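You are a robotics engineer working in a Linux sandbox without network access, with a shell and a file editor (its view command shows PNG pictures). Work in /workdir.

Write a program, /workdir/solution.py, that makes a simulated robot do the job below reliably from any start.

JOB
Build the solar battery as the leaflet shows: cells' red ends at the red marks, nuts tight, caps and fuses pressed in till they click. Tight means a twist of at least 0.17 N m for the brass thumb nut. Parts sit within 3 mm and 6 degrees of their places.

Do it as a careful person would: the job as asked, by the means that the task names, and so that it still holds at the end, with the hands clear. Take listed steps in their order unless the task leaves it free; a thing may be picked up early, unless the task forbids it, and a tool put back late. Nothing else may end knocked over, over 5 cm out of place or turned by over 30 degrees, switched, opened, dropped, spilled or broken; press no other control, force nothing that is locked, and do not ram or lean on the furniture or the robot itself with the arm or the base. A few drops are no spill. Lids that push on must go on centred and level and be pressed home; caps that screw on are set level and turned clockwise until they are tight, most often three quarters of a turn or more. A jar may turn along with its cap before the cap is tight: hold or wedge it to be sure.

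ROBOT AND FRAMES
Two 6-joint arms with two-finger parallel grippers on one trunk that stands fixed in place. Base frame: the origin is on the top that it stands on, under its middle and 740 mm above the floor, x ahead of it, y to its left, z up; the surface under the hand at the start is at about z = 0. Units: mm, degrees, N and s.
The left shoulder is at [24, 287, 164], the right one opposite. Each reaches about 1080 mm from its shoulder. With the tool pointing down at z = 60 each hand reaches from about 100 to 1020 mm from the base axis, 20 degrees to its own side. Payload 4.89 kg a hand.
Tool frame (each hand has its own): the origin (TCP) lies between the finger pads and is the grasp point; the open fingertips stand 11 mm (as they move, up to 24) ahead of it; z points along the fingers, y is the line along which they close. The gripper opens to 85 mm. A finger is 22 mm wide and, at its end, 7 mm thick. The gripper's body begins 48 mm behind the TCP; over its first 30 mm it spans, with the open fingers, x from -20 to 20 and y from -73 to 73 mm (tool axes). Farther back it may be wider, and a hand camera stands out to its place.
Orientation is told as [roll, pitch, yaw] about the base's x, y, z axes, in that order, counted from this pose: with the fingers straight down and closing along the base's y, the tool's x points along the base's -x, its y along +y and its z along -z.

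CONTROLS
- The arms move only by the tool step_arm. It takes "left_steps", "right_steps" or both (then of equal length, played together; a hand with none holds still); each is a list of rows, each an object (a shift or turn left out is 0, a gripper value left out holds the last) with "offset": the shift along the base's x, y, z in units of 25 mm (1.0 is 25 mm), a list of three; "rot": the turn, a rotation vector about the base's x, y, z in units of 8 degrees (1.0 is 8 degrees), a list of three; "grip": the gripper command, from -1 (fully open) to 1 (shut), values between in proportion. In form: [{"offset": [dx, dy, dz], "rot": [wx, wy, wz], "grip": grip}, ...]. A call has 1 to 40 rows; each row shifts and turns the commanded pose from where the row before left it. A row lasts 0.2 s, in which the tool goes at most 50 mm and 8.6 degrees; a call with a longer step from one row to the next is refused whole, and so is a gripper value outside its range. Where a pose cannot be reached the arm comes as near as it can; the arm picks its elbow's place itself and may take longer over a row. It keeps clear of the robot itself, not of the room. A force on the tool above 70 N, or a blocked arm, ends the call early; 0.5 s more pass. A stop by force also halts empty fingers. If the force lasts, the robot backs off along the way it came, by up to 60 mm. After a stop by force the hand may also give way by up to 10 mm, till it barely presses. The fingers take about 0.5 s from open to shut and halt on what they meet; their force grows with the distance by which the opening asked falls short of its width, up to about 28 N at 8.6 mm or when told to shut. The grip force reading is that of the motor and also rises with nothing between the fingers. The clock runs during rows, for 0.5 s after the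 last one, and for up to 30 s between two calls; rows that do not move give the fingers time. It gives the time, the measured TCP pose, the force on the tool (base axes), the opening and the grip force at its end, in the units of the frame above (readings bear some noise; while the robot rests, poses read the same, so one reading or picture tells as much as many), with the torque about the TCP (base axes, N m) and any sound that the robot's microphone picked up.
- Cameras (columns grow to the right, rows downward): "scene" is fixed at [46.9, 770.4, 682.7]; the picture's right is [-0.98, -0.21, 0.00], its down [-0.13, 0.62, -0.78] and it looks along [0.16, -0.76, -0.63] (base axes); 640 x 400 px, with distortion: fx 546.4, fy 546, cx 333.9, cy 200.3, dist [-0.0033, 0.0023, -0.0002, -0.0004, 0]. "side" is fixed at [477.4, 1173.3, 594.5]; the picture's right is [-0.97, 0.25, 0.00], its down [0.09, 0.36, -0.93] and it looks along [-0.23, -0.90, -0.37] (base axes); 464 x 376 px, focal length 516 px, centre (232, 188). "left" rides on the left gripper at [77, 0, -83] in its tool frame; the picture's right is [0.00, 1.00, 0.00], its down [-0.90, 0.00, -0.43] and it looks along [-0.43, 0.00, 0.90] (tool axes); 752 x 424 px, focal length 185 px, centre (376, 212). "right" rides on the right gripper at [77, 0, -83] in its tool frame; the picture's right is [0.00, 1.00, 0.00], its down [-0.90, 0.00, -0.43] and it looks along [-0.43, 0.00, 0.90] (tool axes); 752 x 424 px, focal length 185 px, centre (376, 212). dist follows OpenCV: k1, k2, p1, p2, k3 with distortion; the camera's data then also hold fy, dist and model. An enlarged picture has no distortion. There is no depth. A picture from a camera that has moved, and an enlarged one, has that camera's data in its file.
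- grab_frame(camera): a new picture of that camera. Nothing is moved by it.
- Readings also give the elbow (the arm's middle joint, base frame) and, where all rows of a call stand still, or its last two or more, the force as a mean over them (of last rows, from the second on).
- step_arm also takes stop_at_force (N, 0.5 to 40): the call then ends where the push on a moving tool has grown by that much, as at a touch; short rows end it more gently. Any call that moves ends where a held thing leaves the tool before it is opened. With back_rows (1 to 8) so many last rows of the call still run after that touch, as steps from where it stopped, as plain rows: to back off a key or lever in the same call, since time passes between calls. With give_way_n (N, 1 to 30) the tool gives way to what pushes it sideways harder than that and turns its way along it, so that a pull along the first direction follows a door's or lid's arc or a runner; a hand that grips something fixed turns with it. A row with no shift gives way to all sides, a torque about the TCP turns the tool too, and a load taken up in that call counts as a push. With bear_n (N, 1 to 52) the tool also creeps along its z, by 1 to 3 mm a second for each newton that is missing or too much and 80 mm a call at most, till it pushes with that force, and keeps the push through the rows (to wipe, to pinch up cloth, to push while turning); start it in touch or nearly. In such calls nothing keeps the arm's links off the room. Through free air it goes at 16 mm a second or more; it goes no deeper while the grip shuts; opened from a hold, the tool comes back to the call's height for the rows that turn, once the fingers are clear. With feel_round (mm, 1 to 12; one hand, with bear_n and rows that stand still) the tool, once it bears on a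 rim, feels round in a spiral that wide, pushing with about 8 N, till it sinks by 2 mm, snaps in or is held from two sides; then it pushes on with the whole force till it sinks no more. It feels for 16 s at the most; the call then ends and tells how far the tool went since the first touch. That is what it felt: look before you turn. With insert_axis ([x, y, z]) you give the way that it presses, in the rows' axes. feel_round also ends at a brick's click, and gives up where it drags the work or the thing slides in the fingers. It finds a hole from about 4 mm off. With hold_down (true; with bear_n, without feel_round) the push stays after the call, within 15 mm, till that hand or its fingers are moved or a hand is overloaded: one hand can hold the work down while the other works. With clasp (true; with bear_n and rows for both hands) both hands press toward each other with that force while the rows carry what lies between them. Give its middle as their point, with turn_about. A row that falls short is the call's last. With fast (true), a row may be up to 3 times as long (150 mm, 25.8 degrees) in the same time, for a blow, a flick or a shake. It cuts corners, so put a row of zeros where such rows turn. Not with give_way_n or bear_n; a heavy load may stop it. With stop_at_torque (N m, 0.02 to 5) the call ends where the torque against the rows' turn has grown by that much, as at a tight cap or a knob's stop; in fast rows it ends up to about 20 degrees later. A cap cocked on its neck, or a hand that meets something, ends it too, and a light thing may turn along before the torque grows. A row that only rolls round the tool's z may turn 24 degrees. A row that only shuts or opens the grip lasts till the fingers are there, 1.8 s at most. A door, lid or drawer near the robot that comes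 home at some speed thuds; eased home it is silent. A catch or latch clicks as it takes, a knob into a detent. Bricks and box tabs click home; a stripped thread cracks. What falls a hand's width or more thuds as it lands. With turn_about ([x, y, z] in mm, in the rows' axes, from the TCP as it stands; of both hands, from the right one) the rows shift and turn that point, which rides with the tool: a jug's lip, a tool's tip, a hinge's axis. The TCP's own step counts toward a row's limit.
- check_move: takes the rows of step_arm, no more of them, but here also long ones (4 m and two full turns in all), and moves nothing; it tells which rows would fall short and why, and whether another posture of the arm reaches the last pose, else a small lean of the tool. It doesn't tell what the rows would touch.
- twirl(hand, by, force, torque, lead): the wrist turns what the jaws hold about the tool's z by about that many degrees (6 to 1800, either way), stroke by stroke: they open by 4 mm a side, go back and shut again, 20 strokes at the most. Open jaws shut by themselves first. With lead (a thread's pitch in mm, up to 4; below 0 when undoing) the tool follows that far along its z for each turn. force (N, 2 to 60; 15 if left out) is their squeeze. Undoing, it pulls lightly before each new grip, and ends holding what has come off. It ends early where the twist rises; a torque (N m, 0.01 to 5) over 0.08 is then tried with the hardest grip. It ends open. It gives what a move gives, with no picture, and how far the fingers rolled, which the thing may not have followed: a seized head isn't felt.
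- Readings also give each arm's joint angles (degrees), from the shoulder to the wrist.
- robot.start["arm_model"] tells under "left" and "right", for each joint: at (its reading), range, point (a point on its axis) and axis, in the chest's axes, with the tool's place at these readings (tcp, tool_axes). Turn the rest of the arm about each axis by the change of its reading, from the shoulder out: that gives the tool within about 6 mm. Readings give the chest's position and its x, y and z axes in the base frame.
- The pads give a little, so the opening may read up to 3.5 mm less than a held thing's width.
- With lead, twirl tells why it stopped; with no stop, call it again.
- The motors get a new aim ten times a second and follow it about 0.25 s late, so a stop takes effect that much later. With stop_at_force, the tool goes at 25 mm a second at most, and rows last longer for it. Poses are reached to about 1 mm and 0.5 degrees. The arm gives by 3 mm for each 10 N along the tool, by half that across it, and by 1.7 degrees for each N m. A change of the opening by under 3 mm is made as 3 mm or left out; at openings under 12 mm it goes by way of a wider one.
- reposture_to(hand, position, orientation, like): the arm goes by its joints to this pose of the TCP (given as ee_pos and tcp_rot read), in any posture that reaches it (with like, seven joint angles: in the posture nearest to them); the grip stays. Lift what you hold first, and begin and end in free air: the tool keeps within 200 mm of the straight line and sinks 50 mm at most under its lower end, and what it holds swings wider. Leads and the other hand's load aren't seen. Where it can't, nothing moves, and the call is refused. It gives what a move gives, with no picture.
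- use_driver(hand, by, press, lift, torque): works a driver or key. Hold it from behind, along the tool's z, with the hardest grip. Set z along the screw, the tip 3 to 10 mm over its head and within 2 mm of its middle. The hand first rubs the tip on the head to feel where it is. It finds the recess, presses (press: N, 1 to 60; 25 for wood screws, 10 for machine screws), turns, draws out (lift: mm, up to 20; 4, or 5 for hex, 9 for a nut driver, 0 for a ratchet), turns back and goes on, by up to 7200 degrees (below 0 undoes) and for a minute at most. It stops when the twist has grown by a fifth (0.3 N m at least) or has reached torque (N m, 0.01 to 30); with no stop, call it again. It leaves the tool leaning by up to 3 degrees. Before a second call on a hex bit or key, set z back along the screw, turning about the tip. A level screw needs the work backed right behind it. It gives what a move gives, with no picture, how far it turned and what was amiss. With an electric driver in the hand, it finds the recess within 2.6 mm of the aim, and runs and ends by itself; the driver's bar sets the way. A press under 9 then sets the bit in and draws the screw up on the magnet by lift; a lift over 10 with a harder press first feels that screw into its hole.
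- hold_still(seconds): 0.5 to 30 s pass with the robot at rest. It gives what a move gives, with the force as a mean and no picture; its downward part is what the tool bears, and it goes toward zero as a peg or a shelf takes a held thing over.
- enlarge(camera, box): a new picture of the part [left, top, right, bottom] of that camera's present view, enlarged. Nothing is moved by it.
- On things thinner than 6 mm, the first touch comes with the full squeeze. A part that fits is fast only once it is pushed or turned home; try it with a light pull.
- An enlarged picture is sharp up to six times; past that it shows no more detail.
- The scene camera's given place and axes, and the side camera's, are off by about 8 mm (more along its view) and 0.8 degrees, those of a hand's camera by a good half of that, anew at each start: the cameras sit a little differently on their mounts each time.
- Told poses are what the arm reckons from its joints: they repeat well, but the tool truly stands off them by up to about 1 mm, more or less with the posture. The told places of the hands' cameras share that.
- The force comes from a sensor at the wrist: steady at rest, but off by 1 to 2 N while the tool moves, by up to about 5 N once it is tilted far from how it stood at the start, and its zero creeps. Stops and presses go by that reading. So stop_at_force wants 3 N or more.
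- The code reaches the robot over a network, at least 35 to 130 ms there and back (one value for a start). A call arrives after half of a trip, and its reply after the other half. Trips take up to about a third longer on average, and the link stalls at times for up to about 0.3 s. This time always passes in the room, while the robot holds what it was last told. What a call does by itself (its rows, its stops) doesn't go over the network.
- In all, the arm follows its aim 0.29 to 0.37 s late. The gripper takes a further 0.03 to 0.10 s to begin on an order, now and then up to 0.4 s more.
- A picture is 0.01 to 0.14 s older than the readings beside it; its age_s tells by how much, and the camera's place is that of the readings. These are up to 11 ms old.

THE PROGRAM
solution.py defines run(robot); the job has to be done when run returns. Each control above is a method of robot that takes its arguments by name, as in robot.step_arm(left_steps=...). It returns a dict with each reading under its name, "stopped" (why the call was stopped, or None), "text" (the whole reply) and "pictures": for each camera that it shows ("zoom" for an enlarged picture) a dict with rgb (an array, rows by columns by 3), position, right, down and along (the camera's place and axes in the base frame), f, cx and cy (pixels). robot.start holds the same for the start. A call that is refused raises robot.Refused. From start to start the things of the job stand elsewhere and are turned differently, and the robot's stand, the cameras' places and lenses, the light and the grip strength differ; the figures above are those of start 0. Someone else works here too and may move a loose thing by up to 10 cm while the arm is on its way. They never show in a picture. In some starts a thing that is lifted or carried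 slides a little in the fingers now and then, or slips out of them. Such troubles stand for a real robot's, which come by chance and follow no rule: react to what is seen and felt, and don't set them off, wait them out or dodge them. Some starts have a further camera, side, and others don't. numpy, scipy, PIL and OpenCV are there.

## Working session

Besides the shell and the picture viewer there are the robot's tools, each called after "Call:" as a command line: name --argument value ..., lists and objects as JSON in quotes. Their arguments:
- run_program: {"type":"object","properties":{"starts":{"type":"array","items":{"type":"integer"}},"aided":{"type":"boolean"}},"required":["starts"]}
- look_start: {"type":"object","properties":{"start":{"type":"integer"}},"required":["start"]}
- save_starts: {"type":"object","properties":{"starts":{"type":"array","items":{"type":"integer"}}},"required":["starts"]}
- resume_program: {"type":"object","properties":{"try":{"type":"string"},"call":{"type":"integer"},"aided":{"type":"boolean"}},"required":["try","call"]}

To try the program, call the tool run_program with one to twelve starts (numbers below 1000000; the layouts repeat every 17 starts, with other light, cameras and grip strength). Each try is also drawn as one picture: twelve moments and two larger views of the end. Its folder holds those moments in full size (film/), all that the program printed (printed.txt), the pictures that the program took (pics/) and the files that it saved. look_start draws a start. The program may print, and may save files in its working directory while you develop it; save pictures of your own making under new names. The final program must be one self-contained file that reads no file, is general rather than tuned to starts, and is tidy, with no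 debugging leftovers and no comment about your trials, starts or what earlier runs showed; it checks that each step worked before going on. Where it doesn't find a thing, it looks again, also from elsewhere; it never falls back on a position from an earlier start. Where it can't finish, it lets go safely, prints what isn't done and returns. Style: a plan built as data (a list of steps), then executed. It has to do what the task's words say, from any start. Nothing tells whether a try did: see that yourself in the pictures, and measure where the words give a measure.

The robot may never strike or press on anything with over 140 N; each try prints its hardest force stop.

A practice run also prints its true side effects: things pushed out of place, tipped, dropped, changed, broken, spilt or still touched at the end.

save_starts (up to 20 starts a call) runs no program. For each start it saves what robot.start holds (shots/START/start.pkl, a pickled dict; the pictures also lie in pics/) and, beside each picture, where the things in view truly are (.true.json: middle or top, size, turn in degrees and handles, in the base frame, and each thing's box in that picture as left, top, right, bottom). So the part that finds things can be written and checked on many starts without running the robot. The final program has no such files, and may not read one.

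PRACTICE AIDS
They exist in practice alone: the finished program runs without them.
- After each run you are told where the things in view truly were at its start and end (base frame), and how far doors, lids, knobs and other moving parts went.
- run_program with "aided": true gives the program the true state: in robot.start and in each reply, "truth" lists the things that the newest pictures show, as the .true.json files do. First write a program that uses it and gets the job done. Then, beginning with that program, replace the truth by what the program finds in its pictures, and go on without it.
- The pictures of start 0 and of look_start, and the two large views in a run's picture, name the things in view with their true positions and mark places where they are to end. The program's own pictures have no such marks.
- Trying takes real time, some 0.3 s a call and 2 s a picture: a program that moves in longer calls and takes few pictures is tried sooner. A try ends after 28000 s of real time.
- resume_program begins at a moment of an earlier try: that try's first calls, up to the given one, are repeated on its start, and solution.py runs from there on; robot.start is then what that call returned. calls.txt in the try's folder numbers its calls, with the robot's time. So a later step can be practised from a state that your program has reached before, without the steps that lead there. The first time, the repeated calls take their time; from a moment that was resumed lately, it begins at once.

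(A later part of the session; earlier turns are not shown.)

```bash
cd /workdir && cat dev/src/00_head.py dev/src/10_parts.py dev/src/20_arm.py
```

```text
"""Builds the solar battery: cells, clamp bar, busbars, thumb nuts, caps, fuses and guard.

Lengths are in mm, angles in degrees, poses are 4 x 4 matrices in the robot's base frame.
Parts are found by fitting solid models to the pictures of the two hand cameras.
"""
import contextlib
import dataclasses
import functools
import itertools
from dataclasses import dataclass

import cv2
import numpy as np
from scipy.spatial.transform import Rotation

X, Y, Z = np.eye(3)
TOOL_DOWN = np.diag([-1.0, 1.0, -1.0, 1.0])


class Trouble(Exception):
    """An attempt went wrong in a way that a fresh look and another attempt may mend."""


# ---------------------------------------------------------------- geometry

def pose(position=(0, 0, 0), rotation=None):
    result = np.eye(4)
    result[:3, 3] = position
    if rotation is not None:
        result[:3, :3] = rotation
    return result


def shift(x=0.0, y=0.0, z=0.0):
    return pose((x, y, z))


def turn(axis, degrees):
    return pose(rotation=cv2.Rodrigues(np.radians(degrees) * np.asarray(axis, float))[0])


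def inverse(frame):
    return pose(-frame[:3, 3] @ frame[:3, :3], frame[:3, :3].T)


def apply(frame, points):
    return np.asarray(points, float) @ frame[:3, :3].T + frame[:3, 3]


def moved(frame, step):
    """The frame shifted by step[:3] and turned about its own origin by the rotation vector step[3:]."""
    return pose(frame[:3, 3] + step[:3], turn(step[3:], 1)[:3, :3] @ frame[:3, :3])


def step_between(start, end):
    rotation = Rotation.from_matrix(end[:3, :3] @ start[:3, :3].T)
    return np.r_[end[:3, 3] - start[:3, 3], rotation.as_rotvec(degrees=True)]


def norm(vectors):
    return np.linalg.norm(vectors, axis=-1)


def unit(vectors):
    return vectors / np.maximum(norm(vectors), 1e-9)[..., None]


def angle_between(a, b):
    return np.degrees(np.arccos(np.clip(np.sum(unit(a) * unit(b), axis=-1), -1, 1)))

# ---------------------------------------------------------------- the parts

@dataclass
class Solid:
    """A box, or an upright cylinder, of one colour. bevel: the radius to which its edges are rounded."""
    colour: str
    centre: np.ndarray
    half: np.ndarray
    round: bool = False
    bevel: float = 0.0

    @property
    def corners(self):
        if self.round:
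            spin = np.radians(np.arange(0, 360, 30))
            outline = np.c_[np.cos(spin), np.sin(spin)]
        else:
            outline = np.array([(1, 1), (1, -1), (-1, -1), (-1, 1)])
        return self.centre + self.half * np.array([(x, y, z) for x, y in outline for z in (-1, 1)])


def box(colour, size, x=0, y=0, bottom=0, bevel=0):
    return Solid(colour, np.array([x, y, bottom + size[2] / 2]), np.array(size) / 2, False, bevel)


def disc(colour, diameter, height, x=0, y=0, bottom=0):
    return Solid(colour, np.array([x, y, bottom + height / 2]), np.array([diameter, diameter, height]) / 2, True)


@dataclass
class Pinch:
    """Two opposite faces by which a part can be held: those of this box across this axis. risk: a cost for a poor hold."""
    faces: Solid
    axis: int
    risk: float = 0.0


@dataclass(eq=False)
class Part:
    """A kind of part, upright in its own frame.

    spots: patches of colour that give it away in a picture, each with its middle.
    symmetry: how many turns about z leave it looking the same.
    rests: the part's axes that may point up when it lies loose, the handier ones first.
    """
    name: str
    solids: list
    spots: list = ()
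    symmetry: int = 1
    rests: tuple = (Z,)
    pinches: tuple = ()

    def __post_init__(self):
        self.corners = np.vstack([solid.corners for solid in self.solids])
        self.centre = (self.corners.min(0) + self.corners.max(0)) / 2
        self.radius = norm(self.corners - self.centre).max()


@dataclass(eq=False)
class Thing:
    """A part in its place. support: the share of its edges that the last pictures bore out; weight: how many they were."""
    part: Part
    pose: np.ndarray
    support: float = 0.0
    weight: float = 0.0

    @property
    def tilt(self):
        return angle_between(self.pose[:3, 2], Z)

    @property
    def rest(self):
        """The number of the part's rest that comes nearest to how it lies."""
        return np.argmax((self.pose[2, :3] @ turns_of(self.part)[:, :3, :3] @ np.transpose(self.part.rests)).max(0))

    @property
    def centre(self):
        return apply(self.pose, self.part.centre)

    @property
    def corners(self):
        return apply(self.pose, self.part.corners)


@functools.lru_cache(None)
def turns_of(part):
    """The turns that leave the part looking the same."""
    return np.array([turn(Z, spin) for spin in np.arange(0, 360, 360 / part.symmetry)])


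PAINT = 0.1
ROUND = 24


def end_block(colour, sign):
    x = 109 * sign
    return [box(colour, (42, 116, 12), x, 0, 72), box("grey", (46, 124, 36), 111 * sign, 0, 36),
            disc("brass", 18, 4, 104 * sign, 33 * sign, 84), disc("brass", 5.8, 13.3, 104 * sign, 33 * sign, 88),
            disc("any", 5, 11, 104 * sign, 0, 84), box("black", (23, 3.7, PAINT), x, -36 * sign, 84)]


def terminal(colour, sign):
    return [box(colour, (31, 32.5, 0.8), 0, 32.2 * sign, 75.2), disc("steel", 18, 3, 0, 33 * sign, 76),
            disc("any", 5.8, 11.3, 0, 33 * sign, 79)]


def busbar(colour):
    sleeve, strip = box(colour, (24, 19, 10), bevel=2), box("copper", (70, 18, 2.5))
    holes = [disc("any", 7.2, PAINT, x, 0, 2.5) for x in (-26, 26)]
    return Part(f"{colour} busbar", [sleeve, strip] + holes,
                [(colour, (0, 0, 6)), ("copper", (23, 0, 1))], 2, (Z, Y, -Z),
                (Pinch(sleeve, 1), Pinch(sleeve, 2), Pinch(box(colour, (24, 19, 7), bottom=3), 0), Pinch(strip, 0)))


def cap(colour):
    body = disc(colour, 20, 17.5)
    return Part(f"{colour} cap", [body, disc("any", 7, PAINT, bottom=-PAINT)], [(colour, (0, 0, 10))], ROUND, (Z, Y, -Z),
                (Pinch(body, 0), Pinch(box(colour, (16, 16, 17.5)), 2, 1)))


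def fuse(colour):
    body = box(colour, (28, 9, 22), bevel=1.7)
    blade = [box("steel", (22, 3, 7.5), bottom=-7.5), box("steel", (19, 1, 3.5), bottom=-11)]
    return Part(f"{colour} fuse", [body] + blade, [(colour, (0, 0, 11))], 2, (Y, X, Z, -Z),
                (Pinch(body, 1), Pinch(body, 0), Pinch(box(colour, (19, 4, 33), bottom=-11), 2, 6)))


BASE = Part("base", end_block("red", -1) + end_block("black", 1) + [box("grey", (268, 124, 36))]
            + [box("any", (35.2, 101.2, PAINT), x, 0, 36) for x in (-52, 0, 52)]
            + [box("red", (34, 11.4, PAINT), x, y, 36) for x, y in ((-52, -56.3), (0, 56.3), (52, -56.3))],
            [("red", (-109, 0, 84))])
CELL_CASE = box("blue", (34, 100, 75.2), bevel=2)
CELL = Part("cell", [CELL_CASE] + terminal("red", -1) + terminal("black", 1),
            [("red", (0, -32, 76)), ("blue", (0, 0, 38))], 1, (Z, Y, -Y, X, -X),
            (Pinch(box("blue", (34, 60, 40), bottom=36), 0), Pinch(box("blue", (34, 30, 76)), 2)))
BAR = Part("clamp bar", [box("any", (226, 18, 10 - PAINT)), box("white", (226, 18, PAINT), bottom=10 - PAINT)]
           + [disc("any", 6.6, PAINT, x, 0, 10) for x in (-104, 104)],
           [("white", (0, 0, 10))], 2, (Z,), [Pinch(box("any", (30, 18, 10), x), 1) for x in (0, -50, 50, -85, 85)])
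NUT_HEAD, NUT_COLLAR = disc("brass", 23.2, 8.5, bottom=9.5), disc("brass", 13, 9.5)
NUT = Part("thumb nut", [NUT_HEAD, NUT_COLLAR, disc("any", 7, PAINT, bottom=18)],
           [("brass", (0, 0, 12))], ROUND, (Z, Y, -Z),
           (Pinch(NUT_HEAD, 0), Pinch(NUT_COLLAR, 0), Pinch(box("brass", (11, 11, 18)), 2, 2)))
GUARD_HANDLE = box("black", (60, 16, 19), bottom=50, bevel=2.5)
GUARD = Part("guard", [GUARD_HANDLE, box("clear", (268, 124, 50))], [("black", (0, 0, 60))], 2, (Z,),
             (Pinch(GUARD_HANDLE, 1),))
RED_BUSBAR, ORANGE_BUSBAR, BLACK_BUSBAR = busbar("red"), busbar("orange"), busbar("black")
RED_CAP, BLACK_CAP = cap("red"), cap("black")
GREEN_FUSE, YELLOW_FUSE = fuse("green"), fuse("yellow")
FAMILIES = ((GUARD, BAR, CELL), (RED_BUSBAR, ORANGE_BUSBAR, BLACK_BUSBAR), (NUT, RED_CAP, BLACK_CAP, GREEN_FUSE, YELLOW_FUSE))


def fingertip(opening):
    """How far ahead of the TCP the fingertips stand."""
    return np.sqrt(57.5 ** 2 - (opening / 2 - 5.6) ** 2) - 33


@functools.lru_cache(None)
def gripper(opening):
    tip, gap = fingertip(opening), opening / 2
    solids = [box("any", (40, 126 + opening / 4, 36), 0, 0, -84), disc("any", 80, 70, 0, 0, -150),
              box("any", (26, 34, 46), -44, 0, -124), box("any", (50, 46, 54), 75, 0, -122)]
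    for sign in (-1, 1):
        solids += [box("any", (22, 7, 37), 0, sign * (gap + 3.5), tip - 37),
                   box("any", (15, 6, 30.5), 0, sign * (gap + 10), tip - 37),
                   box("any", (28, 14, 15), 0, sign * (gap + 14), tip - 37),
                   box("any", (40, 33, 24), 0, sign * (gap + 15.5), tip - 57),
                   box("any", (40, 30, 20), 0, sign * (39 + opening / 4), -54)]
    return Part("gripper", solids)


# ---------------------------------------------------------------- the plan

@dataclass(eq=False)
class Step:
    """A part and its seat in the base's frame.

    entry: how far above its seat the part first meets the base. let_go: the height under which it has surely gone in.
    finish: what is done to it then. aside: how far to the side the part is held, for the camera to see its seat.
    """
    label: str
    part: Part
    seat: np.ndarray
    entry: float
    let_go: float = 5.0
    finish: str = ""
    aside: float = 0.0


PLAN = [
    Step("first cell", CELL, shift(-52, 0, 9), 27),
    Step("middle cell", CELL, shift(0, 0, 9) @ turn(Z, 180), 27),
    Step("last cell", CELL, shift(52, 0, 9), 27),
    Step("clamp bar", BAR, shift(0, 0, 84), 11),
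    Step("red busbar", RED_BUSBAR, shift(-78, -33, 88), 14),
    Step("first orange busbar", ORANGE_BUSBAR, shift(-26, 33, 88), 12),
    Step("second orange busbar", ORANGE_BUSBAR, shift(26, -33, 88), 12),
    Step("black busbar", BLACK_BUSBAR, shift(78, 33, 88), 14),
    *[Step(f"nut {number + 1}", NUT, shift(x, y, 90.3), 9.7, 7.2, "tighten")
      for number, (x, y) in enumerate(itertools.product((-52, 0, 52), (-33, 33)))],
    Step("red cap", RED_CAP, shift(-104, -33, 91.2), 10.8, 5, "press"),
    Step("black cap", BLACK_CAP, shift(104, 33, 91.2), 10.8, 5, "press"),
    Step("green fuse", GREEN_FUSE, shift(-109, 36, 84), 12, 8, "press"),
    Step("yellow fuse", YELLOW_FUSE, shift(109, -36, 84), 12, 8, "press"),
    Step("guard", GUARD, shift(0, 0, 71.2), 13, 3, aside=150),
]

# ---------------------------------------------------------------- arms

LINK_BALLS = ((3, 72), (3, 70), (8, 70), (2, 62), (7, 52), (3, 55), (2, 55), (3, 50))
HAND_BALLS = np.array([(0, 0, -90, 50), (0, 0, 0, 25), (0, 50, -50, 30), (0, -50, -50, 30), (80, 0, -96, 30)])
BALL_RADII = np.r_[[radius for count, radius in LINK_BALLS for _ in range(count)], HAND_BALLS[:, 3]]
TRUNK, LIMB, OUTER, WRIST, HAND = slice(0, 14), slice(8, None), slice(18, None), slice(22, 31), slice(27, None)


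def gaps(balls, others, mine=slice(None), theirs=slice(None)):
    """The least distance between two sets of an arm's balls, for each pose."""
    mine_at, theirs_at = balls[..., mine, :], others[..., theirs, :]
    apart = np.sqrt(abs(np.sum(mine_at ** 2, -1)[..., None] + np.sum(theirs_at ** 2, -1)[..., None, :]
                        - 2 * mine_at @ np.swapaxes(theirs_at, -1, -2)))
    return (apart - BALL_RADII[mine, None] - BALL_RADII[theirs]).min((-1, -2))


class Arm:
    """One arm: its kinematics in the elbow-up posture, its readings and its moves."""

    def __init__(self, robot, name):
        self.robot, self.name = robot, name
        self.side = 1 if name == "left" else -1
        model, chest = robot.start["arm_model"][name], np.array(robot.start["chest position"])
        joints, across = np.array(model["point"]) + chest, np.array(model["axis"][1])
        flat = joints - np.outer((joints - joints[0]) @ across, across)
        self.root = joints[0]
        self.shoulder_offset = abs((joints[1] - joints[0]) @ across)
        self.wrist_offset = abs((joints[6] - joints[0]) @ across)
        self.upper_arm, self.forearm = norm(flat[3] - flat[1]), norm(flat[4] - flat[3])
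        self.wrist_link = abs((joints[6] - joints[5]) @ model["axis"][5])
        self.tool_length = abs((model["tcp"] + chest - joints[5]) @ model["axis"][6])
        self.reply, self.clicked, self.calibrated = robot.start, False, False
        self.table_colour, self.shunned, self.most_swing = None, [], 160
        self.aim, self.landings = self.pose, 1
        self.mount = inverse(self.pose) @ camera_frame(robot.start["pictures"][name])
        self.focal = robot.start["pictures"][name]["f"]
        self.picture_size = np.array(robot.start["pictures"][name]["rgb"].shape[1::-1])

    def reading(self, key):
        return self.reply[f"{self.name}_{key}"]

    @property
    def pose(self):
        rotation = Rotation.from_euler("xyz", self.reading("tcp_rot"), degrees=True).as_matrix()
        return pose(self.reading("ee_pos"), rotation) @ TOOL_DOWN

    @property
    def width(self):
        return self.reading("gripper_width")

    def is_at(self, tool):
        return norm(step_between(self.aim, tool)) < 5

    def posture(self, tools):
        """For tool poses (n, 4, 4): the angles (swing, pitch, lean, roll), the links' corners and what is in reach."""
        along = tools[:, :3, 2]
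        wrist = tools[:, :3, 3] - self.tool_length * along
        out = wrist - self.root
        radius = norm(out[:, :2])
        swing = np.arctan2(out[:, 1], out[:, 0]) + self.side * np.arcsin(np.minimum(self.wrist_offset / radius, 1))
        ahead = np.c_[np.cos(swing), np.sin(swing), 0 * swing]
        across = np.cross(Z, ahead)
        link = unit(np.cross(along, across))
        pitch = np.arctan2(link[:, 2], np.sum(link * ahead, 1))
        lean = np.arcsin(np.clip(np.sum(along * across, 1), -1, 1))
        back = -tools[:, :3, 0]
        roll = np.arctan2(np.sum(back * np.cross(link, along), 1), np.sum(back * link, 1))
        knuckle = wrist - self.wrist_link * link
        reach, rise = np.sum((knuckle - self.root) * ahead, 1), knuckle[:, 2] - self.root[2]
        span = np.hypot(reach, rise)
        spread = (self.upper_arm ** 2 + span ** 2 - self.forearm ** 2) / (2 * self.upper_arm * span)
        slope = np.arctan2(rise, reach) + np.arccos(np.clip(spread, -1, 1))
        elbow = self.root + self.upper_arm * (np.cos(slope)[:, None] * ahead + np.sin(slope)[:, None] * Z)
        offset = -self.side * across
        corners = np.stack([self.root * [1, 1, 0] + 0 * wrist, self.root + 0 * wrist,
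                            self.root + self.shoulder_offset * offset, elbow + self.shoulder_offset * offset, elbow,
                            knuckle - self.wrist_offset * offset, knuckle, wrist,
                            wrist + (self.tool_length - 110) * along], 1)
        angles = np.degrees(np.c_[swing, pitch, lean, roll])
        in_reach = ((radius > self.wrist_offset + 25) & (span > 155) & (span < self.upper_arm + self.forearm - 12)
                    & (abs(angles) < [160, 80, 70, 166]).all(1) & (self.side * angles[:, 0] < self.most_swing))
        return angles, corners, in_reach

    def balls(self, tools):
        """The middles of balls that fill the arm and the hand at each tool pose; their radii are BALL_RADII."""
        corners = self.posture(tools)[1]
        links = [corners[:, link] + share * (corners[:, link + 1] - corners[:, link])
                 for link, (count, _) in enumerate(LINK_BALLS) for share in np.arange(1, count + 1) / count]
        hand = HAND_BALLS[:, :3] @ np.swapaxes(tools[:, :3, :3], 1, 2) + tools[:, None, :3, 3]
        return np.concatenate([np.stack(links, 1), hand], 1)

    def path(self, start, end, count=12):
        """Tool poses from start to end that swing round the arm's axis and keep the wrist within its range."""
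        angles = self.posture(np.array([start, end]))[0]
        places = [apply(turn(Z, -swing), tool[:3, 3] - self.root) for tool, swing in zip((start, end), angles[:, 0])]
        tools = []
        for share in np.linspace(0, 1, count + 1)[1:]:
            swing, pitch, lean, roll = angles[0] + share * (angles[1] - angles[0])
            place = places[0] + share * (places[1] - places[0])
            tools.append(shift(*self.root) @ turn(Z, swing) @ shift(*place)
                         @ turn(Y, -pitch) @ turn(X, lean) @ turn(Z, roll) @ TOOL_DOWN)
        return tools

    def rows(self, tools, pace, twist):
        rows, last = [], self.aim
        for tool in tools:
            step = step_between(last, tool)
            count = max(1, int(np.ceil(max(norm(step[:3]) / pace, norm(step[3:]) / twist))))
            rows += [{"offset": list(step[:3] / count / 25), "rot": list(step[3:] / count / 8)} for _ in range(count)]
            last = tool
        return rows

    def call(self, control, **arguments):
        try:
            self.reply = getattr(self.robot, control)(**arguments)
        except self.robot.Refused as refusal:
            raise Trouble(str(refusal)) from refusal
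        self.clicked |= any(sound in str(self.reply.get("heard")) for sound in ("snap", "click"))

    def step(self, rows, **options):
        self.call("step_arm", **{f"{self.name}_steps": rows}, **options)

    def reaches(self, tools):
        """Asks the robot whether the arm can go through the poses."""
        return "fall short" not in self.robot.check_move(**{f"{self.name}_steps": self.rows(tools, 4000, 360)})["text"]

    def follow(self, tools, pace=45, opening=None, **options):
        """Moves through the poses, pace mm to a row; tells whether the last one was reached without a stop."""
        rows = self.rows(tools, pace, 8.2)
        if opening is not None:
            rows[0]["grip"] = grip_command(opening)
        for first in range(0, len(rows), 40):
            self.step(rows[first:first + 40], **options)
            if self.reply["stopped"] or "out of reach" in self.reply["text"]:
                self.aim, self.landings = self.pose, 1
                if "left the tool" in self.reply["text"]:
                    raise Trouble("what was held has slipped out")
                return False
        miss = step_between(tools[-1], self.pose)
        self.landings = self.landings + 1 if norm(miss[:3]) < 1.5 else 1
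        self.aim = moved(tools[-1], miss / min(self.landings, 4))
        return True

    def move(self, tools, **options):
        if not self.follow(tools, **options):
            raise Trouble(f"the {self.name} hand was stopped on its way")

    def lower(self, tool, force, pace=3):
        """Goes gently to a pose; tells whether it met something before."""
        return not self.follow([tool], pace, stop_at_force=force)

    def bear(self, force, seconds, slide=0 * X, **options):
        """Pushes straight down with that force, shifting by slide meanwhile."""
        count = min(round(5 * seconds), 40)
        self.step([{"offset": list(slide / count / 25)}] * count, bear_n=force, insert_axis=[0, 0, -1], **options)
        self.aim, self.landings = shift(z=-0.45 * max(self.reading("ft_force")[2], 0)) @ self.pose, 0

    def twirl(self, torque, lead):
        """Turns what is between the jaws clockwise for a while; tells whether that torque was reached."""
        self.call("twirl", hand=self.name, by=1080, force=25, torque=torque, lead=lead)
        self.aim, self.landings = self.pose, 0
        if self.reply["stopped"] and "torque" not in self.reply["stopped"]:
            raise Trouble(self.reply["stopped"])
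        return bool(self.reply["stopped"])

    def grip(self, opening):
        self.step([{"grip": grip_command(opening)}])

    def viewpoint(self, target, height, yaw, ahead, aside, tilt=0):
        """The tool pose from which the camera, that high above the target, has it at these bearings."""
        tool = turn(Z, yaw) @ turn(Y, tilt) @ TOOL_DOWN
        ray = apply(tool, (-np.tan(np.radians(ahead)), np.tan(np.radians(aside)), 1))
        return shift(*target + ray * height / ray[2] - apply(tool, self.mount[:3, 3])) @ tool

    def picture(self, points, margin=12):
        """A picture enlarged so far that it just shows the points."""
        local = apply(inverse(self.pose @ self.mount), points)
        pixels = self.picture_size / 2 + self.focal * local[:, :2] / np.maximum(local[:, 2:], 10)
        low, high = np.clip([pixels.min(0), pixels.max(0)], 0, self.picture_size)
        needed = high - low + 2 * margin * self.focal / np.median(local[:, 2])
        half = self.picture_size / 2 * np.clip(max(needed / self.picture_size), 1 / 6, 0.99)
        middle = np.clip((low + high) / 2, half, self.picture_size - half)
        reply = self.robot.enlarge(camera=self.name, box=[round(each) for each in np.r_[middle - half, middle + half]])
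        return View(self, reply["pictures"]["zoom"])


def grip_command(opening):
    return float(np.clip(1 - 2 * opening / 85, -1, 1))
```

```bash
cd /workdir && cat dev/src/30_vision.py
```

```text
# ---------------------------------------------------------------- seeing

# For each colour, one or two ranges of hue, saturation and brightness (its logarithm, against the table's).
EVERY = (-999, 999)
COLOURS = {
    "any": [(EVERY, EVERY, EVERY)],
    "clear": [(EVERY, (-1, 0.45), EVERY)],
    "steel": [(EVERY, (-1, 0.35), EVERY)],
    "grey": [(EVERY, (-1, 0.3), EVERY)],
    "white": [(EVERY, (-1, 0.26), (0.42, 9))],
    "black": [((-80, 25), (0.05, 0.3), (-9, 0.0)), (EVERY, (-1, 0.4), (-9, -0.45))],
    "red": [((-18, 15), (0.5, 9), EVERY)],
    "orange": [((17, 39), (0.72, 9), EVERY)],
    "copper": [((17, 39), (0.68, 9), EVERY), ((22, 60), (0.12, 1), (0.88, 9))],
    "brass": [((38, 64), (0.68, 1.9), EVERY), ((44, 70), (0.25, 1), (0.85, 9))],
    "yellow": [((41, 66), (0.95, 9), EVERY), ((36, 60), (0.45, 1.2), (0.62, 9))],
    "green": [((62, 165), (0.3, 9), EVERY), ((55, 165), (0.12, 1), (0.25, 9))],
    "blue": [((-170, -115), (0.35, 9), EVERY), ((-170, -55), (0.13, 1), EVERY)],
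    "wood": [((20, 42), (0.3, 0.66), (0, 0.95))],
    "paper": [((-90, 45), (0.04, 0.3), (0.1, 9)), (EVERY, (-1, 0.26), (0.42, 9))],
    "table": [(EVERY, (-1, 0.09), (-0.5, 0.35))],
}
COLOUR_NUMBER = {name: number for number, name in enumerate(COLOURS)}
COLOUR_RANGES = np.array([(ranges * 2)[:2] for ranges in COLOURS.values()], np.float32)
TELLING = COLOUR_NUMBER["white"]
NOTHING = -1
SURE = 0.45
LIKELY = 0.27


def camera_frame(picture):
    return pose(picture["position"], np.array([picture["right"], picture["down"], picture["along"]]).T)


def cast(solids, origins, rays):
    """For rays in the solids' frame: how far each goes to the first solid, and that solid's number."""
    rays = np.where(abs(rays) < 1e-6, 1e-6, rays).astype(np.float32)
    (dx, dy, dz), (ox, oy, oz) = np.moveaxis(rays, -1, 0), np.moveaxis(origins.astype(np.float32), -1, 0)
    per_x, per_y, per_z, per_flat = 1 / dx, 1 / dy, 1 / dz, 1 / (dx * dx + dy * dy)
    distance, number = np.full(dx.shape, np.inf, np.float32), np.full(dx.shape, NOTHING)
    for index, solid in enumerate(solids):
        (cx, cy, cz), (hx, hy, hz) = solid.centre.tolist(), solid.half.tolist()
        x, y, z = cx - ox, cy - oy, cz - oz
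        if solid.round:
            middle = (x * dx + y * dy) * per_flat
            inside = (hx * hx - (x * dy - y * dx) ** 2 * per_flat) * per_flat
            chord = np.copysign(np.sqrt(abs(inside)), inside)
            near, far = middle - chord, middle + chord
        else:
            at_x, at_y, span_x, span_y = x * per_x, y * per_y, hx * abs(per_x), hy * abs(per_y)
            near, far = np.maximum(at_x - span_x, at_y - span_y), np.minimum(at_x + span_x, at_y + span_y)
        at_z, span_z = z * per_z, hz * abs(per_z)
        near, far = np.maximum(near, at_z - span_z), np.minimum(far, at_z + span_z)
        hit = (near < far) & (near > 0) & (near < distance)
        distance[hit], number[hit] = near[hit], index
    return distance, number


def first_hits(things, eye, rays):
    """For rays from the eye: the distance, the thing's number, the solid's number and the colour of what they meet."""
    distance = np.full(len(rays), np.inf)
    owner, solid, colour = np.full((3, len(rays)), NOTHING)
    for index, thing in enumerate(things):
        offset = thing.centre - eye
        near = np.flatnonzero(offset @ offset - (rays @ offset) ** 2 < thing.part.radius ** 2)
        if len(near):
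            reach, number = cast(thing.part.solids, apply(inverse(thing.pose), eye), rays[near] @ thing.pose[:3, :3])
            hit = reach < distance[near]
            near, number = near[hit], number[hit]
            distance[near], owner[near], solid[near] = reach[hit], index, number
            colour[near] = np.array([COLOUR_NUMBER[each.colour] for each in thing.part.solids])[number]
    return distance, owner, solid, colour


def solid_edges(solid, eye, spacing):
    """Points and directions along a solid's edges and, for a cylinder, along its outline as seen from the eye."""
    def stations(half):
        count = int(np.clip(2 * half / spacing, 2 + 2 * (half > 6), 14))
        return (np.arange(count) + 0.5) * 2 / count - 1

    levels = (np.sign(solid.centre[2]),) if solid.half[2] < PAINT else (1, -1)
    if solid.round:
        spin = np.linspace(0, 2 * np.pi, int(np.clip(2 * np.pi * solid.half[0] / spacing, 8, 24)), endpoint=False)
        edges = [(np.c_[np.cos(spin), np.sin(spin), 0 * spin + z], np.c_[-np.sin(spin), np.cos(spin), 0 * spin])
                 for z in levels]
        away = (eye - solid.centre)[:2]
        bearing, graze = np.arctan2(away[1], away[0]), np.arccos(min(1, solid.half[0] / norm(away)))
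        lines = [(2, (np.cos(bearing + side), np.sin(bearing + side), 0)) for side in (-graze, graze)]
    else:
        edges = []
        lines = [(axis, side * (Y, X)[axis] + z * Z) for axis in (0, 1) for side in (-1, 1) for z in levels]
        lines += [(2, (x, y, 0)) for x in (-1, 1) for y in (-1, 1)]
    for axis, middle in lines:
        if solid.half[axis] > 1.5:
            along, direction = stations(solid.half[axis]), np.eye(3)[axis]
            edges.append((middle + np.outer(along, direction), np.tile(direction, (len(along), 1))))
    return solid.centre + solid.half * np.vstack([each[0] for each in edges]), np.vstack([each[1] for each in edges])


class View:
    """A picture of a hand's camera, with the pose that the hand had."""

    def __init__(self, arm, picture):
        self.arm, self.tool, self.rgb = arm, arm.pose, picture["rgb"]
        self.focal, self.middle = picture["f"], np.array([picture["cx"], picture["cy"]]) - 0.5
        self.size = np.array(self.rgb.shape[1::-1])
        self.hand = Thing(gripper(round(arm.width)), self.tool)
        self.maps = {}

    @property
    def frame(self):
        return self.tool @ self.arm.mount

    @property
    def eye(self):
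        return self.frame[:3, 3]

    def project(self, points):
        local = apply(inverse(self.frame), points)
        return self.middle + self.focal * local[..., :2] / np.maximum(local[..., 2:], 1e-3)

    def rays(self, pixels):
        flat = (pixels - self.middle) / self.focal
        return unit(np.concatenate([flat, np.ones_like(flat[..., :1])], -1)) @ self.frame[:3, :3].T

    def on_level(self, pixels, height):
        rays = self.rays(pixels)
        return self.eye + rays * (height - self.eye[2]) / np.minimum(rays[..., 2:], -0.05)

    def scale(self, points):
        """Pixels to the millimetre at the points."""
        return self.focal / np.maximum(apply(inverse(self.frame), points)[..., 2], 1)

    def contains(self, pixels, margin=0):
        return ((pixels >= margin) & (pixels <= self.size - 1 - margin)).all(-1)

    def sample(self, pixels):
        """The colours at a two-dimensional array of pixels."""
        return cv2.remap(self.rgb, pixels.astype(np.float32), None, cv2.INTER_LINEAR,
                         borderMode=cv2.BORDER_REPLICATE).astype(np.float32)

    def tones(self, rgb):
        """Hue, saturation and brightness of colours, with the camera's cast and gain taken out."""
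        red, green, blue = np.moveaxis(np.log((rgb + 6) / (self.arm.table_colour + 6)), -1, 0)
        a, b = red - (green + blue) / 2, 0.866 * (green - blue)
        return np.stack([np.degrees(np.arctan2(b, a)), np.hypot(a, b), np.maximum(np.maximum(red, green), blue)], -1)

    def colour_map(self, colour):
        """The likeness to a colour, from 0 to 255, at half the picture's size."""
        if colour not in self.maps:
            tones = self.tones(cv2.pyrDown(self.rgb).astype(np.float32))
            self.maps[colour] = np.uint8(255 * likeness(tones, COLOUR_NUMBER[colour]))
        return self.maps[colour]

    def likeness_at(self, points, colour):
        """The likeness to a colour at a two-dimensional array of points; 0 beyond the picture."""
        return cv2.remap(self.colour_map(colour), np.float32(self.project(points) / 2), None, cv2.INTER_LINEAR) / 255

    def blobs(self, colour):
        """The middle pixel and the area in square millimetres of each patch of a colour."""
        mask = cv2.morphologyEx(np.uint8(self.colour_map(colour) > 127), cv2.MORPH_OPEN, np.ones((2, 2)))
        _, _, stats, middles = cv2.connectedComponentsWithStats(mask, connectivity=4)
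        pixels = 2 * middles[1:] - 1
        return zip(pixels, 4 * stats[1:, cv2.CC_STAT_AREA] / self.scale(self.on_level(pixels, 20)) ** 2)


def likeness(tones, colour):
    """From 0 to 1: how well the tones suit the colour (a number, or an array of numbers)."""
    best = 0
    for ranges in np.moveaxis(COLOUR_RANGES[colour], -3, 0):
        match = 1
        for index, softness in enumerate((8, 0.08, 0.16)):
            outside = np.maximum(ranges[..., index, 0] - tones[..., index], tones[..., index] - ranges[..., index, 1])
            match = match * np.clip(0.5 - outside / softness, 0, 1)
        best = np.maximum(best, match)
    return best


class Outline:
    """The edges that a view should show of a group of things, kept in the frame of the group's first thing."""

    def __init__(self, view, group, others):
        self.view = view
        eye, scene = view.eye, group + others + [view.hand]
        points, directions, owners = [], [], []
        for index, thing in enumerate(group):
            local_eye, spacing = apply(inverse(thing.pose), eye), np.clip(max(each.part.radius for each in group) / 12, 2.2, 8)
            for number, solid in enumerate(thing.part.solids):
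                on, along = solid_edges(solid, local_eye, spacing)
                points.append(apply(thing.pose, on))
                directions.append(along @ thing.pose[:3, :3].T)
                owners.append(np.tile([index, number], (len(on), 1)))
        points, directions, owners = np.vstack(points), np.vstack(directions), np.vstack(owners)
        keep = view.contains(view.project(points), 3) & (norm(np.cross(directions, unit(points - eye))) > 0.25)
        points, directions, owners = points[keep], directions[keep], owners[keep]
        across = unit(np.cross(directions, points - eye))
        sides = np.array([unit(points + side * across - eye) for side in (-0.5, 0.5)])
        depth, owner, solid, colour = (each.reshape(2, -1) for each in first_hits(scene, eye, sides.reshape(-1, 3)))
        depth = depth - norm(points - eye)
        own = (owner == owners[:, 0]) & (solid == owners[:, 1]) & (abs(depth) < 3)
        step = (depth > 3).any(0) | (colour[0] != colour[1])
        crease = own.all(0) & (abs(depth.sum(0)) > 0.4)
        keep = own.any(0) & (depth > -3).all(0) & (step | crease) & (owner < len(scene) - 1).all(0)
        bevels = np.array([group[index].part.solids[number].bevel for index, number in owners])
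        axes = np.array([thing.pose[:3, :3] for thing in group])[owners[:, 0]]
        inward = across * (own[1] * 1 - own[0])[:, None] * (abs(across[:, None] @ axes).sum(-1) - 1)
        points = points + bevels[:, None] * inward
        back = inverse(group[0].pose)
        self.points, self.directions = apply(back, points[keep]), directions[keep] @ back[:3, :3].T
        self.colours = colour[:, keep]
        self.weights = np.where(step & (colour[0] != colour[1]), 1, np.where(own.all(0) & (bevels > 0), 0.1, 0.4))[keep]

    def measure(self, frame, reach):
        """Looks up to reach mm to either side of each edge for the picture's edge."""
        view = self.view
        points, directions = apply(frame, self.points), self.directions @ frame[:3, :3].T
        pixels = view.project(points)
        along = unit(view.project(points + 0.5 * directions) - pixels)
        across = along[:, ::-1] * [1, -1]
        across *= np.sign(np.sum(across * (view.project(points + np.cross(directions, unit(points - view.eye))) - pixels), 1))[:, None]
        span = max(reach * np.median(view.scale(points)), 2.0)
        pitch = max(0.5, span / 12)
        lag = max(1, round(1.5 / pitch))
        count = int(span / pitch) + 1
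        offsets = np.arange(-count - 2 * lag, count + 2 * lag + 1) * pitch
        line = pixels[:, None] + offsets[:, None] * across[:, None]
        rgb = sum(view.sample(line + side * along[:, None]) for side in (-2.4, -1.2, 0, 1.2, 2.4)) / 5
        level = np.log(rgb + 25)
        contrast = norm(level[:, 3 * lag:-lag] - level[:, lag:-3 * lag])
        tones = view.tones(rgb)
        fits = []
        for side, part in enumerate((tones[:, :-4 * lag], tones[:, 4 * lag:])):
            mine, other = self.colours[side], self.colours[1 - side]
            foreign = (mine == NOTHING) & (other >= TELLING)
            fit = likeness(part, np.where(foreign, other, np.maximum(mine, 0))[:, None])
            fits.append(np.where(foreign[:, None], 1 - 0.7 * fit, fit))
        offsets = offsets[2 * lag:-2 * lag]
        merit = np.sqrt(contrast) * (0.25 + fits[0] * fits[1]) * np.exp(-0.5 * (offsets / span) ** 2)
        peak = (contrast[:, 1:-1] >= contrast[:, :-2]) & (contrast[:, 1:-1] > contrast[:, 2:])
        best, row = (merit[:, 1:-1] * peak).argmax(1) + 1, np.arange(len(points))
        before, top, after = (contrast[row, best + each] for each in (-1, 0, 1))
        offset = offsets[best] + pitch * np.clip(0.5 * (before - after) / np.minimum(before + after - 2 * top, -1e-6), -1, 1)
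        self.found = pixels + offset[:, None] * across
        self.strength = np.clip((top - 0.04) / 0.08, 0, 1) * peak[row, best - 1] * view.contains(self.found, 2)
        self.agreement = (fits[0] * fits[1])[row, best]

    def misses(self, frame):
        """How far each edge lies from the plane through the eye and its picture; also the points and planes."""
        points, directions = apply(frame, self.points), self.directions @ frame[:3, :3].T
        planes = unit(np.cross(directions, self.view.rays(self.found)))
        return np.sum(planes * (points - self.view.eye), 1), points, planes

    def equations(self, frame, tolerance):
        """Weighted rows of the least squares for a step of the group and a step of the camera on the tool."""
        misses, points, planes = self.misses(frame)
        weights = self.weights * self.strength * (0.3 + 0.7 * self.agreement) / (1 + (misses / tolerance) ** 2)
        noise = np.hypot(0.2, 0.4 / np.median(self.view.scale(points)))
        weights = np.sqrt(weights * min(1, 60 / len(points))) / noise
        back, degree = self.view.tool[:3, :3], np.radians(1)
        rows = np.c_[planes, degree * np.cross(points - frame[:3, 3], planes), -planes @ back,
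                     degree * np.cross(planes, points - self.view.eye) @ back]
        return rows * weights[:, None], -misses * weights

    def support(self, frame):
        """The weight of the edges that the picture bears out, and that of all edges."""
        misses, points, _ = self.misses(frame)
        near = np.exp(-0.5 * (misses / np.hypot(0.6, 0.8 / self.view.scale(points))) ** 2)
        return np.array([np.sum(self.weights * self.strength * near * (0.3 + 0.7 * self.agreement)), self.weights.sum()])


def outlines_of(group, views, others):
    outlines = [Outline(view, group, others) for view in views]
    return [outline for outline in outlines if len(outline.points) >= 12]


def fit(group, views, others, play, reaches=(3, 1.5, 1), axes=np.eye(3)):
    """Moves a rigid group of things onto the views' edges; tells whether the views bear it out there.

    play: by how much the group may be off, as three shifts and three turns along the axes given.
    """
    lead = group[0]
    start, riders = lead.pose, [inverse(lead.pose) @ thing.pose for thing in group]
    stiffness = np.kron(np.eye(2), axes.T) / np.array(play)[:, None]
    for number, reach in enumerate(reaches):
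        if number == 0 or reaches[number - 1] > 2:
            outlines = outlines_of(group, views, others)
        if not outlines:
            lead.support = 0.0
            return False
        for outline in outlines:
            outline.measure(lead.pose, reach)
        for tolerance in (reach / 2, reach / 3, reach / 3):
            rows, wants = zip(*(outline.equations(lead.pose, tolerance) for outline in outlines))
            rows = np.vstack([each[:, :6] for each in rows] + [stiffness])
            wants = np.concatenate(wants + (stiffness @ step_between(lead.pose, start),))
            lead.pose = moved(lead.pose, np.linalg.solve(rows.T @ rows, rows.T @ wants))
        for thing, rider in zip(group[1:], riders[1:]):
            thing.pose = lead.pose @ rider
    borne, lead.weight = sum(outline.support(lead.pose) for outline in outlines)
    lead.support = borne / lead.weight
    return lead.support > SURE


def table_colour(pictures):
    """The most common colour in the pictures."""
    pixels = np.log(np.vstack([cv2.resize(rgb, (94, 53), interpolation=cv2.INTER_AREA).reshape(-1, 3) for rgb in pictures]) + 6.0)
    tones = np.c_[pixels[:, 0] - pixels[:, 1], pixels[:, 2] - pixels[:, 1], pixels[:, 1] / 8]
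    seeds = tones[::len(tones) // 150]
    alike = norm(seeds[:, None] - tones[::5]) < 0.035
    return np.float32(np.exp(np.median(pixels[::5][alike[alike.sum(1).argmax()]], 0)) - 6)


@functools.lru_cache(None)
def skin(part):
    """For each telling colour of a part: points on its bare surface, and their normals scaled by their areas."""
    patches = {}
    for solid in part.solids:
        if COLOUR_NUMBER[solid.colour] < TELLING:
            continue
        pitch = max(2.5, np.sort(solid.half)[1] / 3)
        stations = [(np.arange(count) + 0.5) * 2 / count - 1 for count in np.clip(2 * solid.half // pitch, 1, 50)]
        for axis, side in itertools.product(range(3), (-1, 1)):
            grid = np.array(list(itertools.product(*[[side] if each == axis else stations[each] for each in range(3)])))
            normals = np.tile(side * np.eye(3)[axis] * 4 * solid.half.prod() / solid.half[axis] / len(grid), (len(grid), 1))
            if solid.round and axis == 2:
                grid, normals = grid[norm(grid[:, :2]) < 1], normals[norm(grid[:, :2]) < 1]
            elif solid.round:
                grid[:, :2] = unit(grid[:, :2])
                normals = grid * [1, 1, 0] * norm(normals)[:, None] * np.pi / 4
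            points = solid.centre + solid.half * grid
            bare = cast(part.solids, points + unit(normals), -unit(normals))[0] > 1 - PAINT / 2
            for other in part.solids:
                bare &= (other is solid) | (abs(points + unit(normals) - other.centre) > other.half).any(1)
            patches.setdefault(solid.colour, []).append(np.c_[points, normals][bare])
    return {colour: np.hsplit(np.vstack(each), 2) for colour, each in patches.items()}


def colour_merit(part, poses, views):
    """For each pose: the area that shows the part's colours less the area that doesn't, and the worst colour's share."""
    turned = np.swapaxes(poses[:, :3, :3], 1, 2)
    areas, matches = np.zeros((2, len(skin(part)), len(poses)))
    for index, (colour, (points, normals)) in enumerate(skin(part).items()):
        points, normals = points @ turned + poses[:, None, :3, 3], normals @ turned
        for view in views:
            seen = np.maximum(np.sum(normals * unit(view.eye - points), -1), 0) * view.contains(view.project(points))
            areas[index] += seen.sum(1)
            matches[index] += np.sum(seen * view.likeness_at(points, colour), 1)
    shares = np.where(areas >= 0.12 * areas.sum(0), matches / (areas + 1), 1)
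    return np.sum(matches - 0.5 * areas, 0), shares.min(0)


def climb(part, start, views, steps, halvings=3):
    """Improves a pose's colour merit by trying the steps (shift and turn) in blends, and halving them when none helps."""
    blends = np.array(list(itertools.product((0, -1, 1), repeat=len(steps)))) @ steps
    for _ in range(4 * halvings):
        poses = np.tile(start, (len(blends), 1, 1))
        turns = Rotation.from_rotvec(blends[:, 3:], degrees=True).as_matrix()
        poses[:, :3, :3] = turns @ start[:3, :3]
        poses[:, :3, 3] = apply(start, part.centre) + blends[:, :3] - poses[:, :3, :3] @ part.centre
        merit, share = colour_merit(part, poses, views)
        start = poses[merit.argmax()]
        if merit.max() - merit[0] < 0.01 * abs(merit[0]):
            blends, halvings = blends / 2, halvings - 1
            if not halvings:
                break
    return start, merit.max(), share[merit.argmax()]


def resting(part, up):
    """The part's pose when it rests at the origin with that axis up."""
    tipped = turn(np.cross(up, Z), 90) if up[2] == 0 else turn(X, 90 - 90 * up[2])
    return shift(*-apply(tipped, part.centre)[:2], -apply(tipped, part.corners)[:, 2].min()) @ tipped


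def strides(part):
    """Steps that suit the part's size: two along the table, one about the vertical and one upward."""
    length = 2.5 + part.radius / 20
    return np.diag([length, length, 3, 0, 0, min(200 / part.radius, 10)])[[0, 1, 5, 2]]


def guesses(part, view, pixel, spot, levels):
    """Poses in which the part would show the spot of colour at that pixel."""
    for up, level in itertools.product(part.rests, levels):
        rest = shift(z=level) @ resting(part, up)
        on_axis = up[2] != 0 and not spot[:2].any()
        poses = np.array([turn(Z, spin) @ rest for spin in np.arange(0, 360 / part.symmetry if on_axis else 360, 15)])
        spots = poses[:, :3, :3] @ spot + poses[:, :3, 3]
        poses[:, :3, 3] += view.on_level(pixel, spots[0, 2]) - spots
        merit, share = colour_merit(part, poses, [view])
        peaks = np.flatnonzero((merit >= np.roll(merit, 1)) & (merit >= np.roll(merit, -1)) & (share > 0.3))
        for peak in peaks[np.argsort(-merit[peaks])][:4]:
            best, worth, share_there = climb(part, poses[peak], [view], strides(part)[:3], 2)
            if share_there > 0.45 and worth > 0:
                yield best


def inner_points(thing):
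    corners = thing.corners
    return (corners[::2] + corners[1::2] + thing.centre) / 3


def hidden(points, arm, tool, others):
    """The share of the points that things or the arm itself hide from its camera when the tool has that pose."""
    eye, links = (tool @ arm.mount)[:3, 3], slice(WRIST.start)
    rays, balls = unit(points - eye), arm.balls(tool[None])[0, links] - eye
    along = np.clip(rays @ balls.T, 0, norm(points - eye)[:, None])
    behind_arm = (norm(along[..., None] * rays[:, None] - balls) < BALL_RADII[links] - 5).any(1)
    return np.mean(behind_arm | (first_hits(others, eye, rays)[0] < norm(points - eye) - 12))


def best_views(points, views, others, count=3):
    """The views that show the points largest, taken from different places."""
    worth = np.array([view.contains(view.project(points), 4).mean() for view in views])
    for index in np.flatnonzero(worth):
        view = views[index]
        shown = worth[index] * (1 - hidden(points, view.arm, view.tool, others + [view.hand]))
        worth[index] = shown ** 2 * view.scale(points.mean(0))
    chosen = []
    for index in np.argsort(-worth):
        if worth[index] > 0.15 * worth.max() and all(norm(views[index].eye - view.eye) > 30 for view in chosen):
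            chosen.append(views[index])
    return chosen[:count]


def standing(thing):
    """How well a fitted thing explains its pictures; upright poses get the benefit of the doubt."""
    return (thing.support - SURE / 2) * thing.weight ** 0.5 * (1.1 - thing.tilt / 900)


def distinct(part, poses):
    """The poses without those in which the part looks as in an earlier one."""
    kept = []
    for frame in poses:
        spins = frame @ turns_of(part)
        if all(norm(apply(other, part.corners) - corners).max() > 2 + part.radius / 20
               for other in kept for corners in (apply(spin, part.corners) for spin in spins)):
            kept.append(frame)
    return kept


def fills(thing, point):
    local = apply(inverse(thing.pose), point)
    return any((abs(local - solid.centre) < solid.half).all() for solid in thing.part.solids if solid.colour != "clear")


def slanted(part, frame):
    """The pose, and the same tipped a little each way about the part's two level axes."""
    centre = apply(frame, part.centre)
    axes = frame[:3, np.argsort(abs(frame[2, :3]))[:2]].T
    return [frame] + [shift(*centre) @ turn(axis, angle) @ shift(*-centre) @ frame for axis in axes for angle in (-16, 16)]


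def best_fit(part, poses, views, others, tries, levels):
    """The part in the best of the poses that the guesses lead to, or None. It is tried level first, then aslant."""
    best = Thing(part, np.eye(4))
    for freedom, play in ((3, (6, 6, 4, 0.1, 0.1, 8)), (4, (6, 6, 4, 8, 8, 8)))[:len(views)]:
        climbed = sorted((climb(part, each, views, strides(part)[:freedom]) for each in poses), key=lambda each: -each[1])
        poses = distinct(part, [each for each, merit, _ in climbed if merit > 0.5 * max(climbed[0][1], 0)])
        things = [Thing(part, each) for each in poses[:tries]]
        for thing in things:
            fit([thing], views, others, play, (4, 2.5, 2, 1.5, 1))
            possible = (min(levels) - 6.5 < thing.corners[:, 2].min() < max(levels) + 9
                        and not any(fills(each, thing.centre) for each in others))
            thing.support *= possible * min(1, colour_merit(part, thing.pose[None], views)[1][0] / 0.55)
        things.sort(key=standing, reverse=True)
        if things and things[0].support > best.support + 0.07:
            best = things[0]
        if not 0.3 < best.support < 0.8:
            break
        poses = [each for thing in things[:tries // 3] for each in slanted(part, thing.pose)]
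    return best if best.support > SURE else None


def levels_behind(view, pixel, others, levels):
    """The heights on which a thing seen at that pixel may rest; none if a known thing accounts for the colour there."""
    ray = view.rays(pixel[None])
    distance, owner, _, colour = (each[0] for each in first_hits(others + [view.hand], view.eye, ray))
    if owner == NOTHING:
        return levels
    point = view.eye + distance * ray
    return () if view.likeness_at(point[None], list(COLOURS)[colour])[0, 0] > 0.2 else (point[0, 2],)


def search(part, views, known, wanted, levels, tries=4):
    """Things of that kind in the views, other than the known ones."""
    patches = [(order, -area, view, pixel, spot) for order, (colour, spot) in enumerate(part.spots) for view in views
               for pixel, area in view.blobs(colour)
               if 50 < area < 4 * part.radius ** 2 and wanted(view.on_level(pixel, np.mean(levels) + 7))]
    found = []
    for _, _, view, pixel, spot in sorted(patches, key=lambda patch: patch[:2]):
        others = known + found
        heights = levels_behind(view, pixel, others, levels)
        if heights:
            poses = list(guesses(part, view, pixel, np.array(spot), heights))
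            chosen = poses and best_views(np.vstack([inner_points(Thing(part, each))[::3] for each in poses]), views, others)
            thing = best_fit(part, poses, chosen, others, tries, heights) if chosen else None
            twins = [other for other in found if thing and overlap(thing, other)]
            if thing and all(standing(thing) > standing(twin) for twin in twins):
                found = [other for other in found if other not in twins] + [thing]
    return found


def overlap(a, b):
    """Whether two things would fill the same room."""
    def holds(one, other):
        offset = other.centre - one.centre
        offset[2] -= np.clip(offset[2], -8, 8)
        return (abs(offset @ one.pose[:3, :3]) < np.ptp(one.part.corners, axis=0) / 2 + 2).all()

    return holds(a, b) or holds(b, a)


def identify(families, views, known, wanted, levels=(3,), tries=4):
    """The things in the views, other than the known ones. Within a family, the best fit to a patch of colour wins."""
    found = []
    for family in families:
        rivals = [thing for part in family for thing in search(part, views, known + found, wanted, levels, tries)]
        for thing in sorted(rivals, key=standing, reverse=True):
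            if not any(overlap(thing, other) for other in found):
                found.append(thing)
    return found


def calibrate(arm, views, base):
    """Corrects the camera's place on the tool so that views from several sides agree on where the base stands.

    Tells whether they do.
    """
    told, level = arm.mount, base.pose
    stiffness = np.diag(1 / np.array([30, 30, 0.5, 0.1, 0.1, 10, 4, 4, 4, 0.5, 0.5, 0.5]))
    singly = [Thing(BASE, climb(BASE, base.pose, [view], strides(BASE)[:3])[0]) for view in views]
    if not all(fit([thing], [view], [], (8, 8, 4, 1, 1, 3), (6, 3, 1.5)) for thing, view in zip(singly, views)):
        return False
    if np.ptp([thing.centre[:2] for thing in singly], axis=0).max() > 20:
        return False
    frames = [thing.pose for thing in singly]
    for tolerances in ((20, 10, 3, 1), (0.7, 0.4), (0.3, 0.3)):
        outlines = [Outline(view, [Thing(BASE, frame)], []) for view, frame in zip(views, frames)]
        for outline, frame in zip(outlines, frames):
            outline.measure(frame, 1.2)
        for tolerance in tolerances:
            rows, wants = zip(*(outline.equations(base.pose, tolerance) for outline in outlines))
            prior = np.r_[step_between(base.pose, level), step_between(arm.mount, told)]
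            rows, wants = np.vstack(rows + (stiffness,)), np.concatenate(wants + (stiffness @ prior,))
            step = np.linalg.solve(rows.T @ rows, rows.T @ wants)
            base.pose, arm.mount = moved(base.pose, step[:6]), moved(arm.mount, step[6:])
        frames = [base.pose] * len(views)
    if all(np.divide(*outline.support(base.pose)) > 0.55 for outline in outlines):
        return True
    base.pose, arm.mount = level, told
    return False
```

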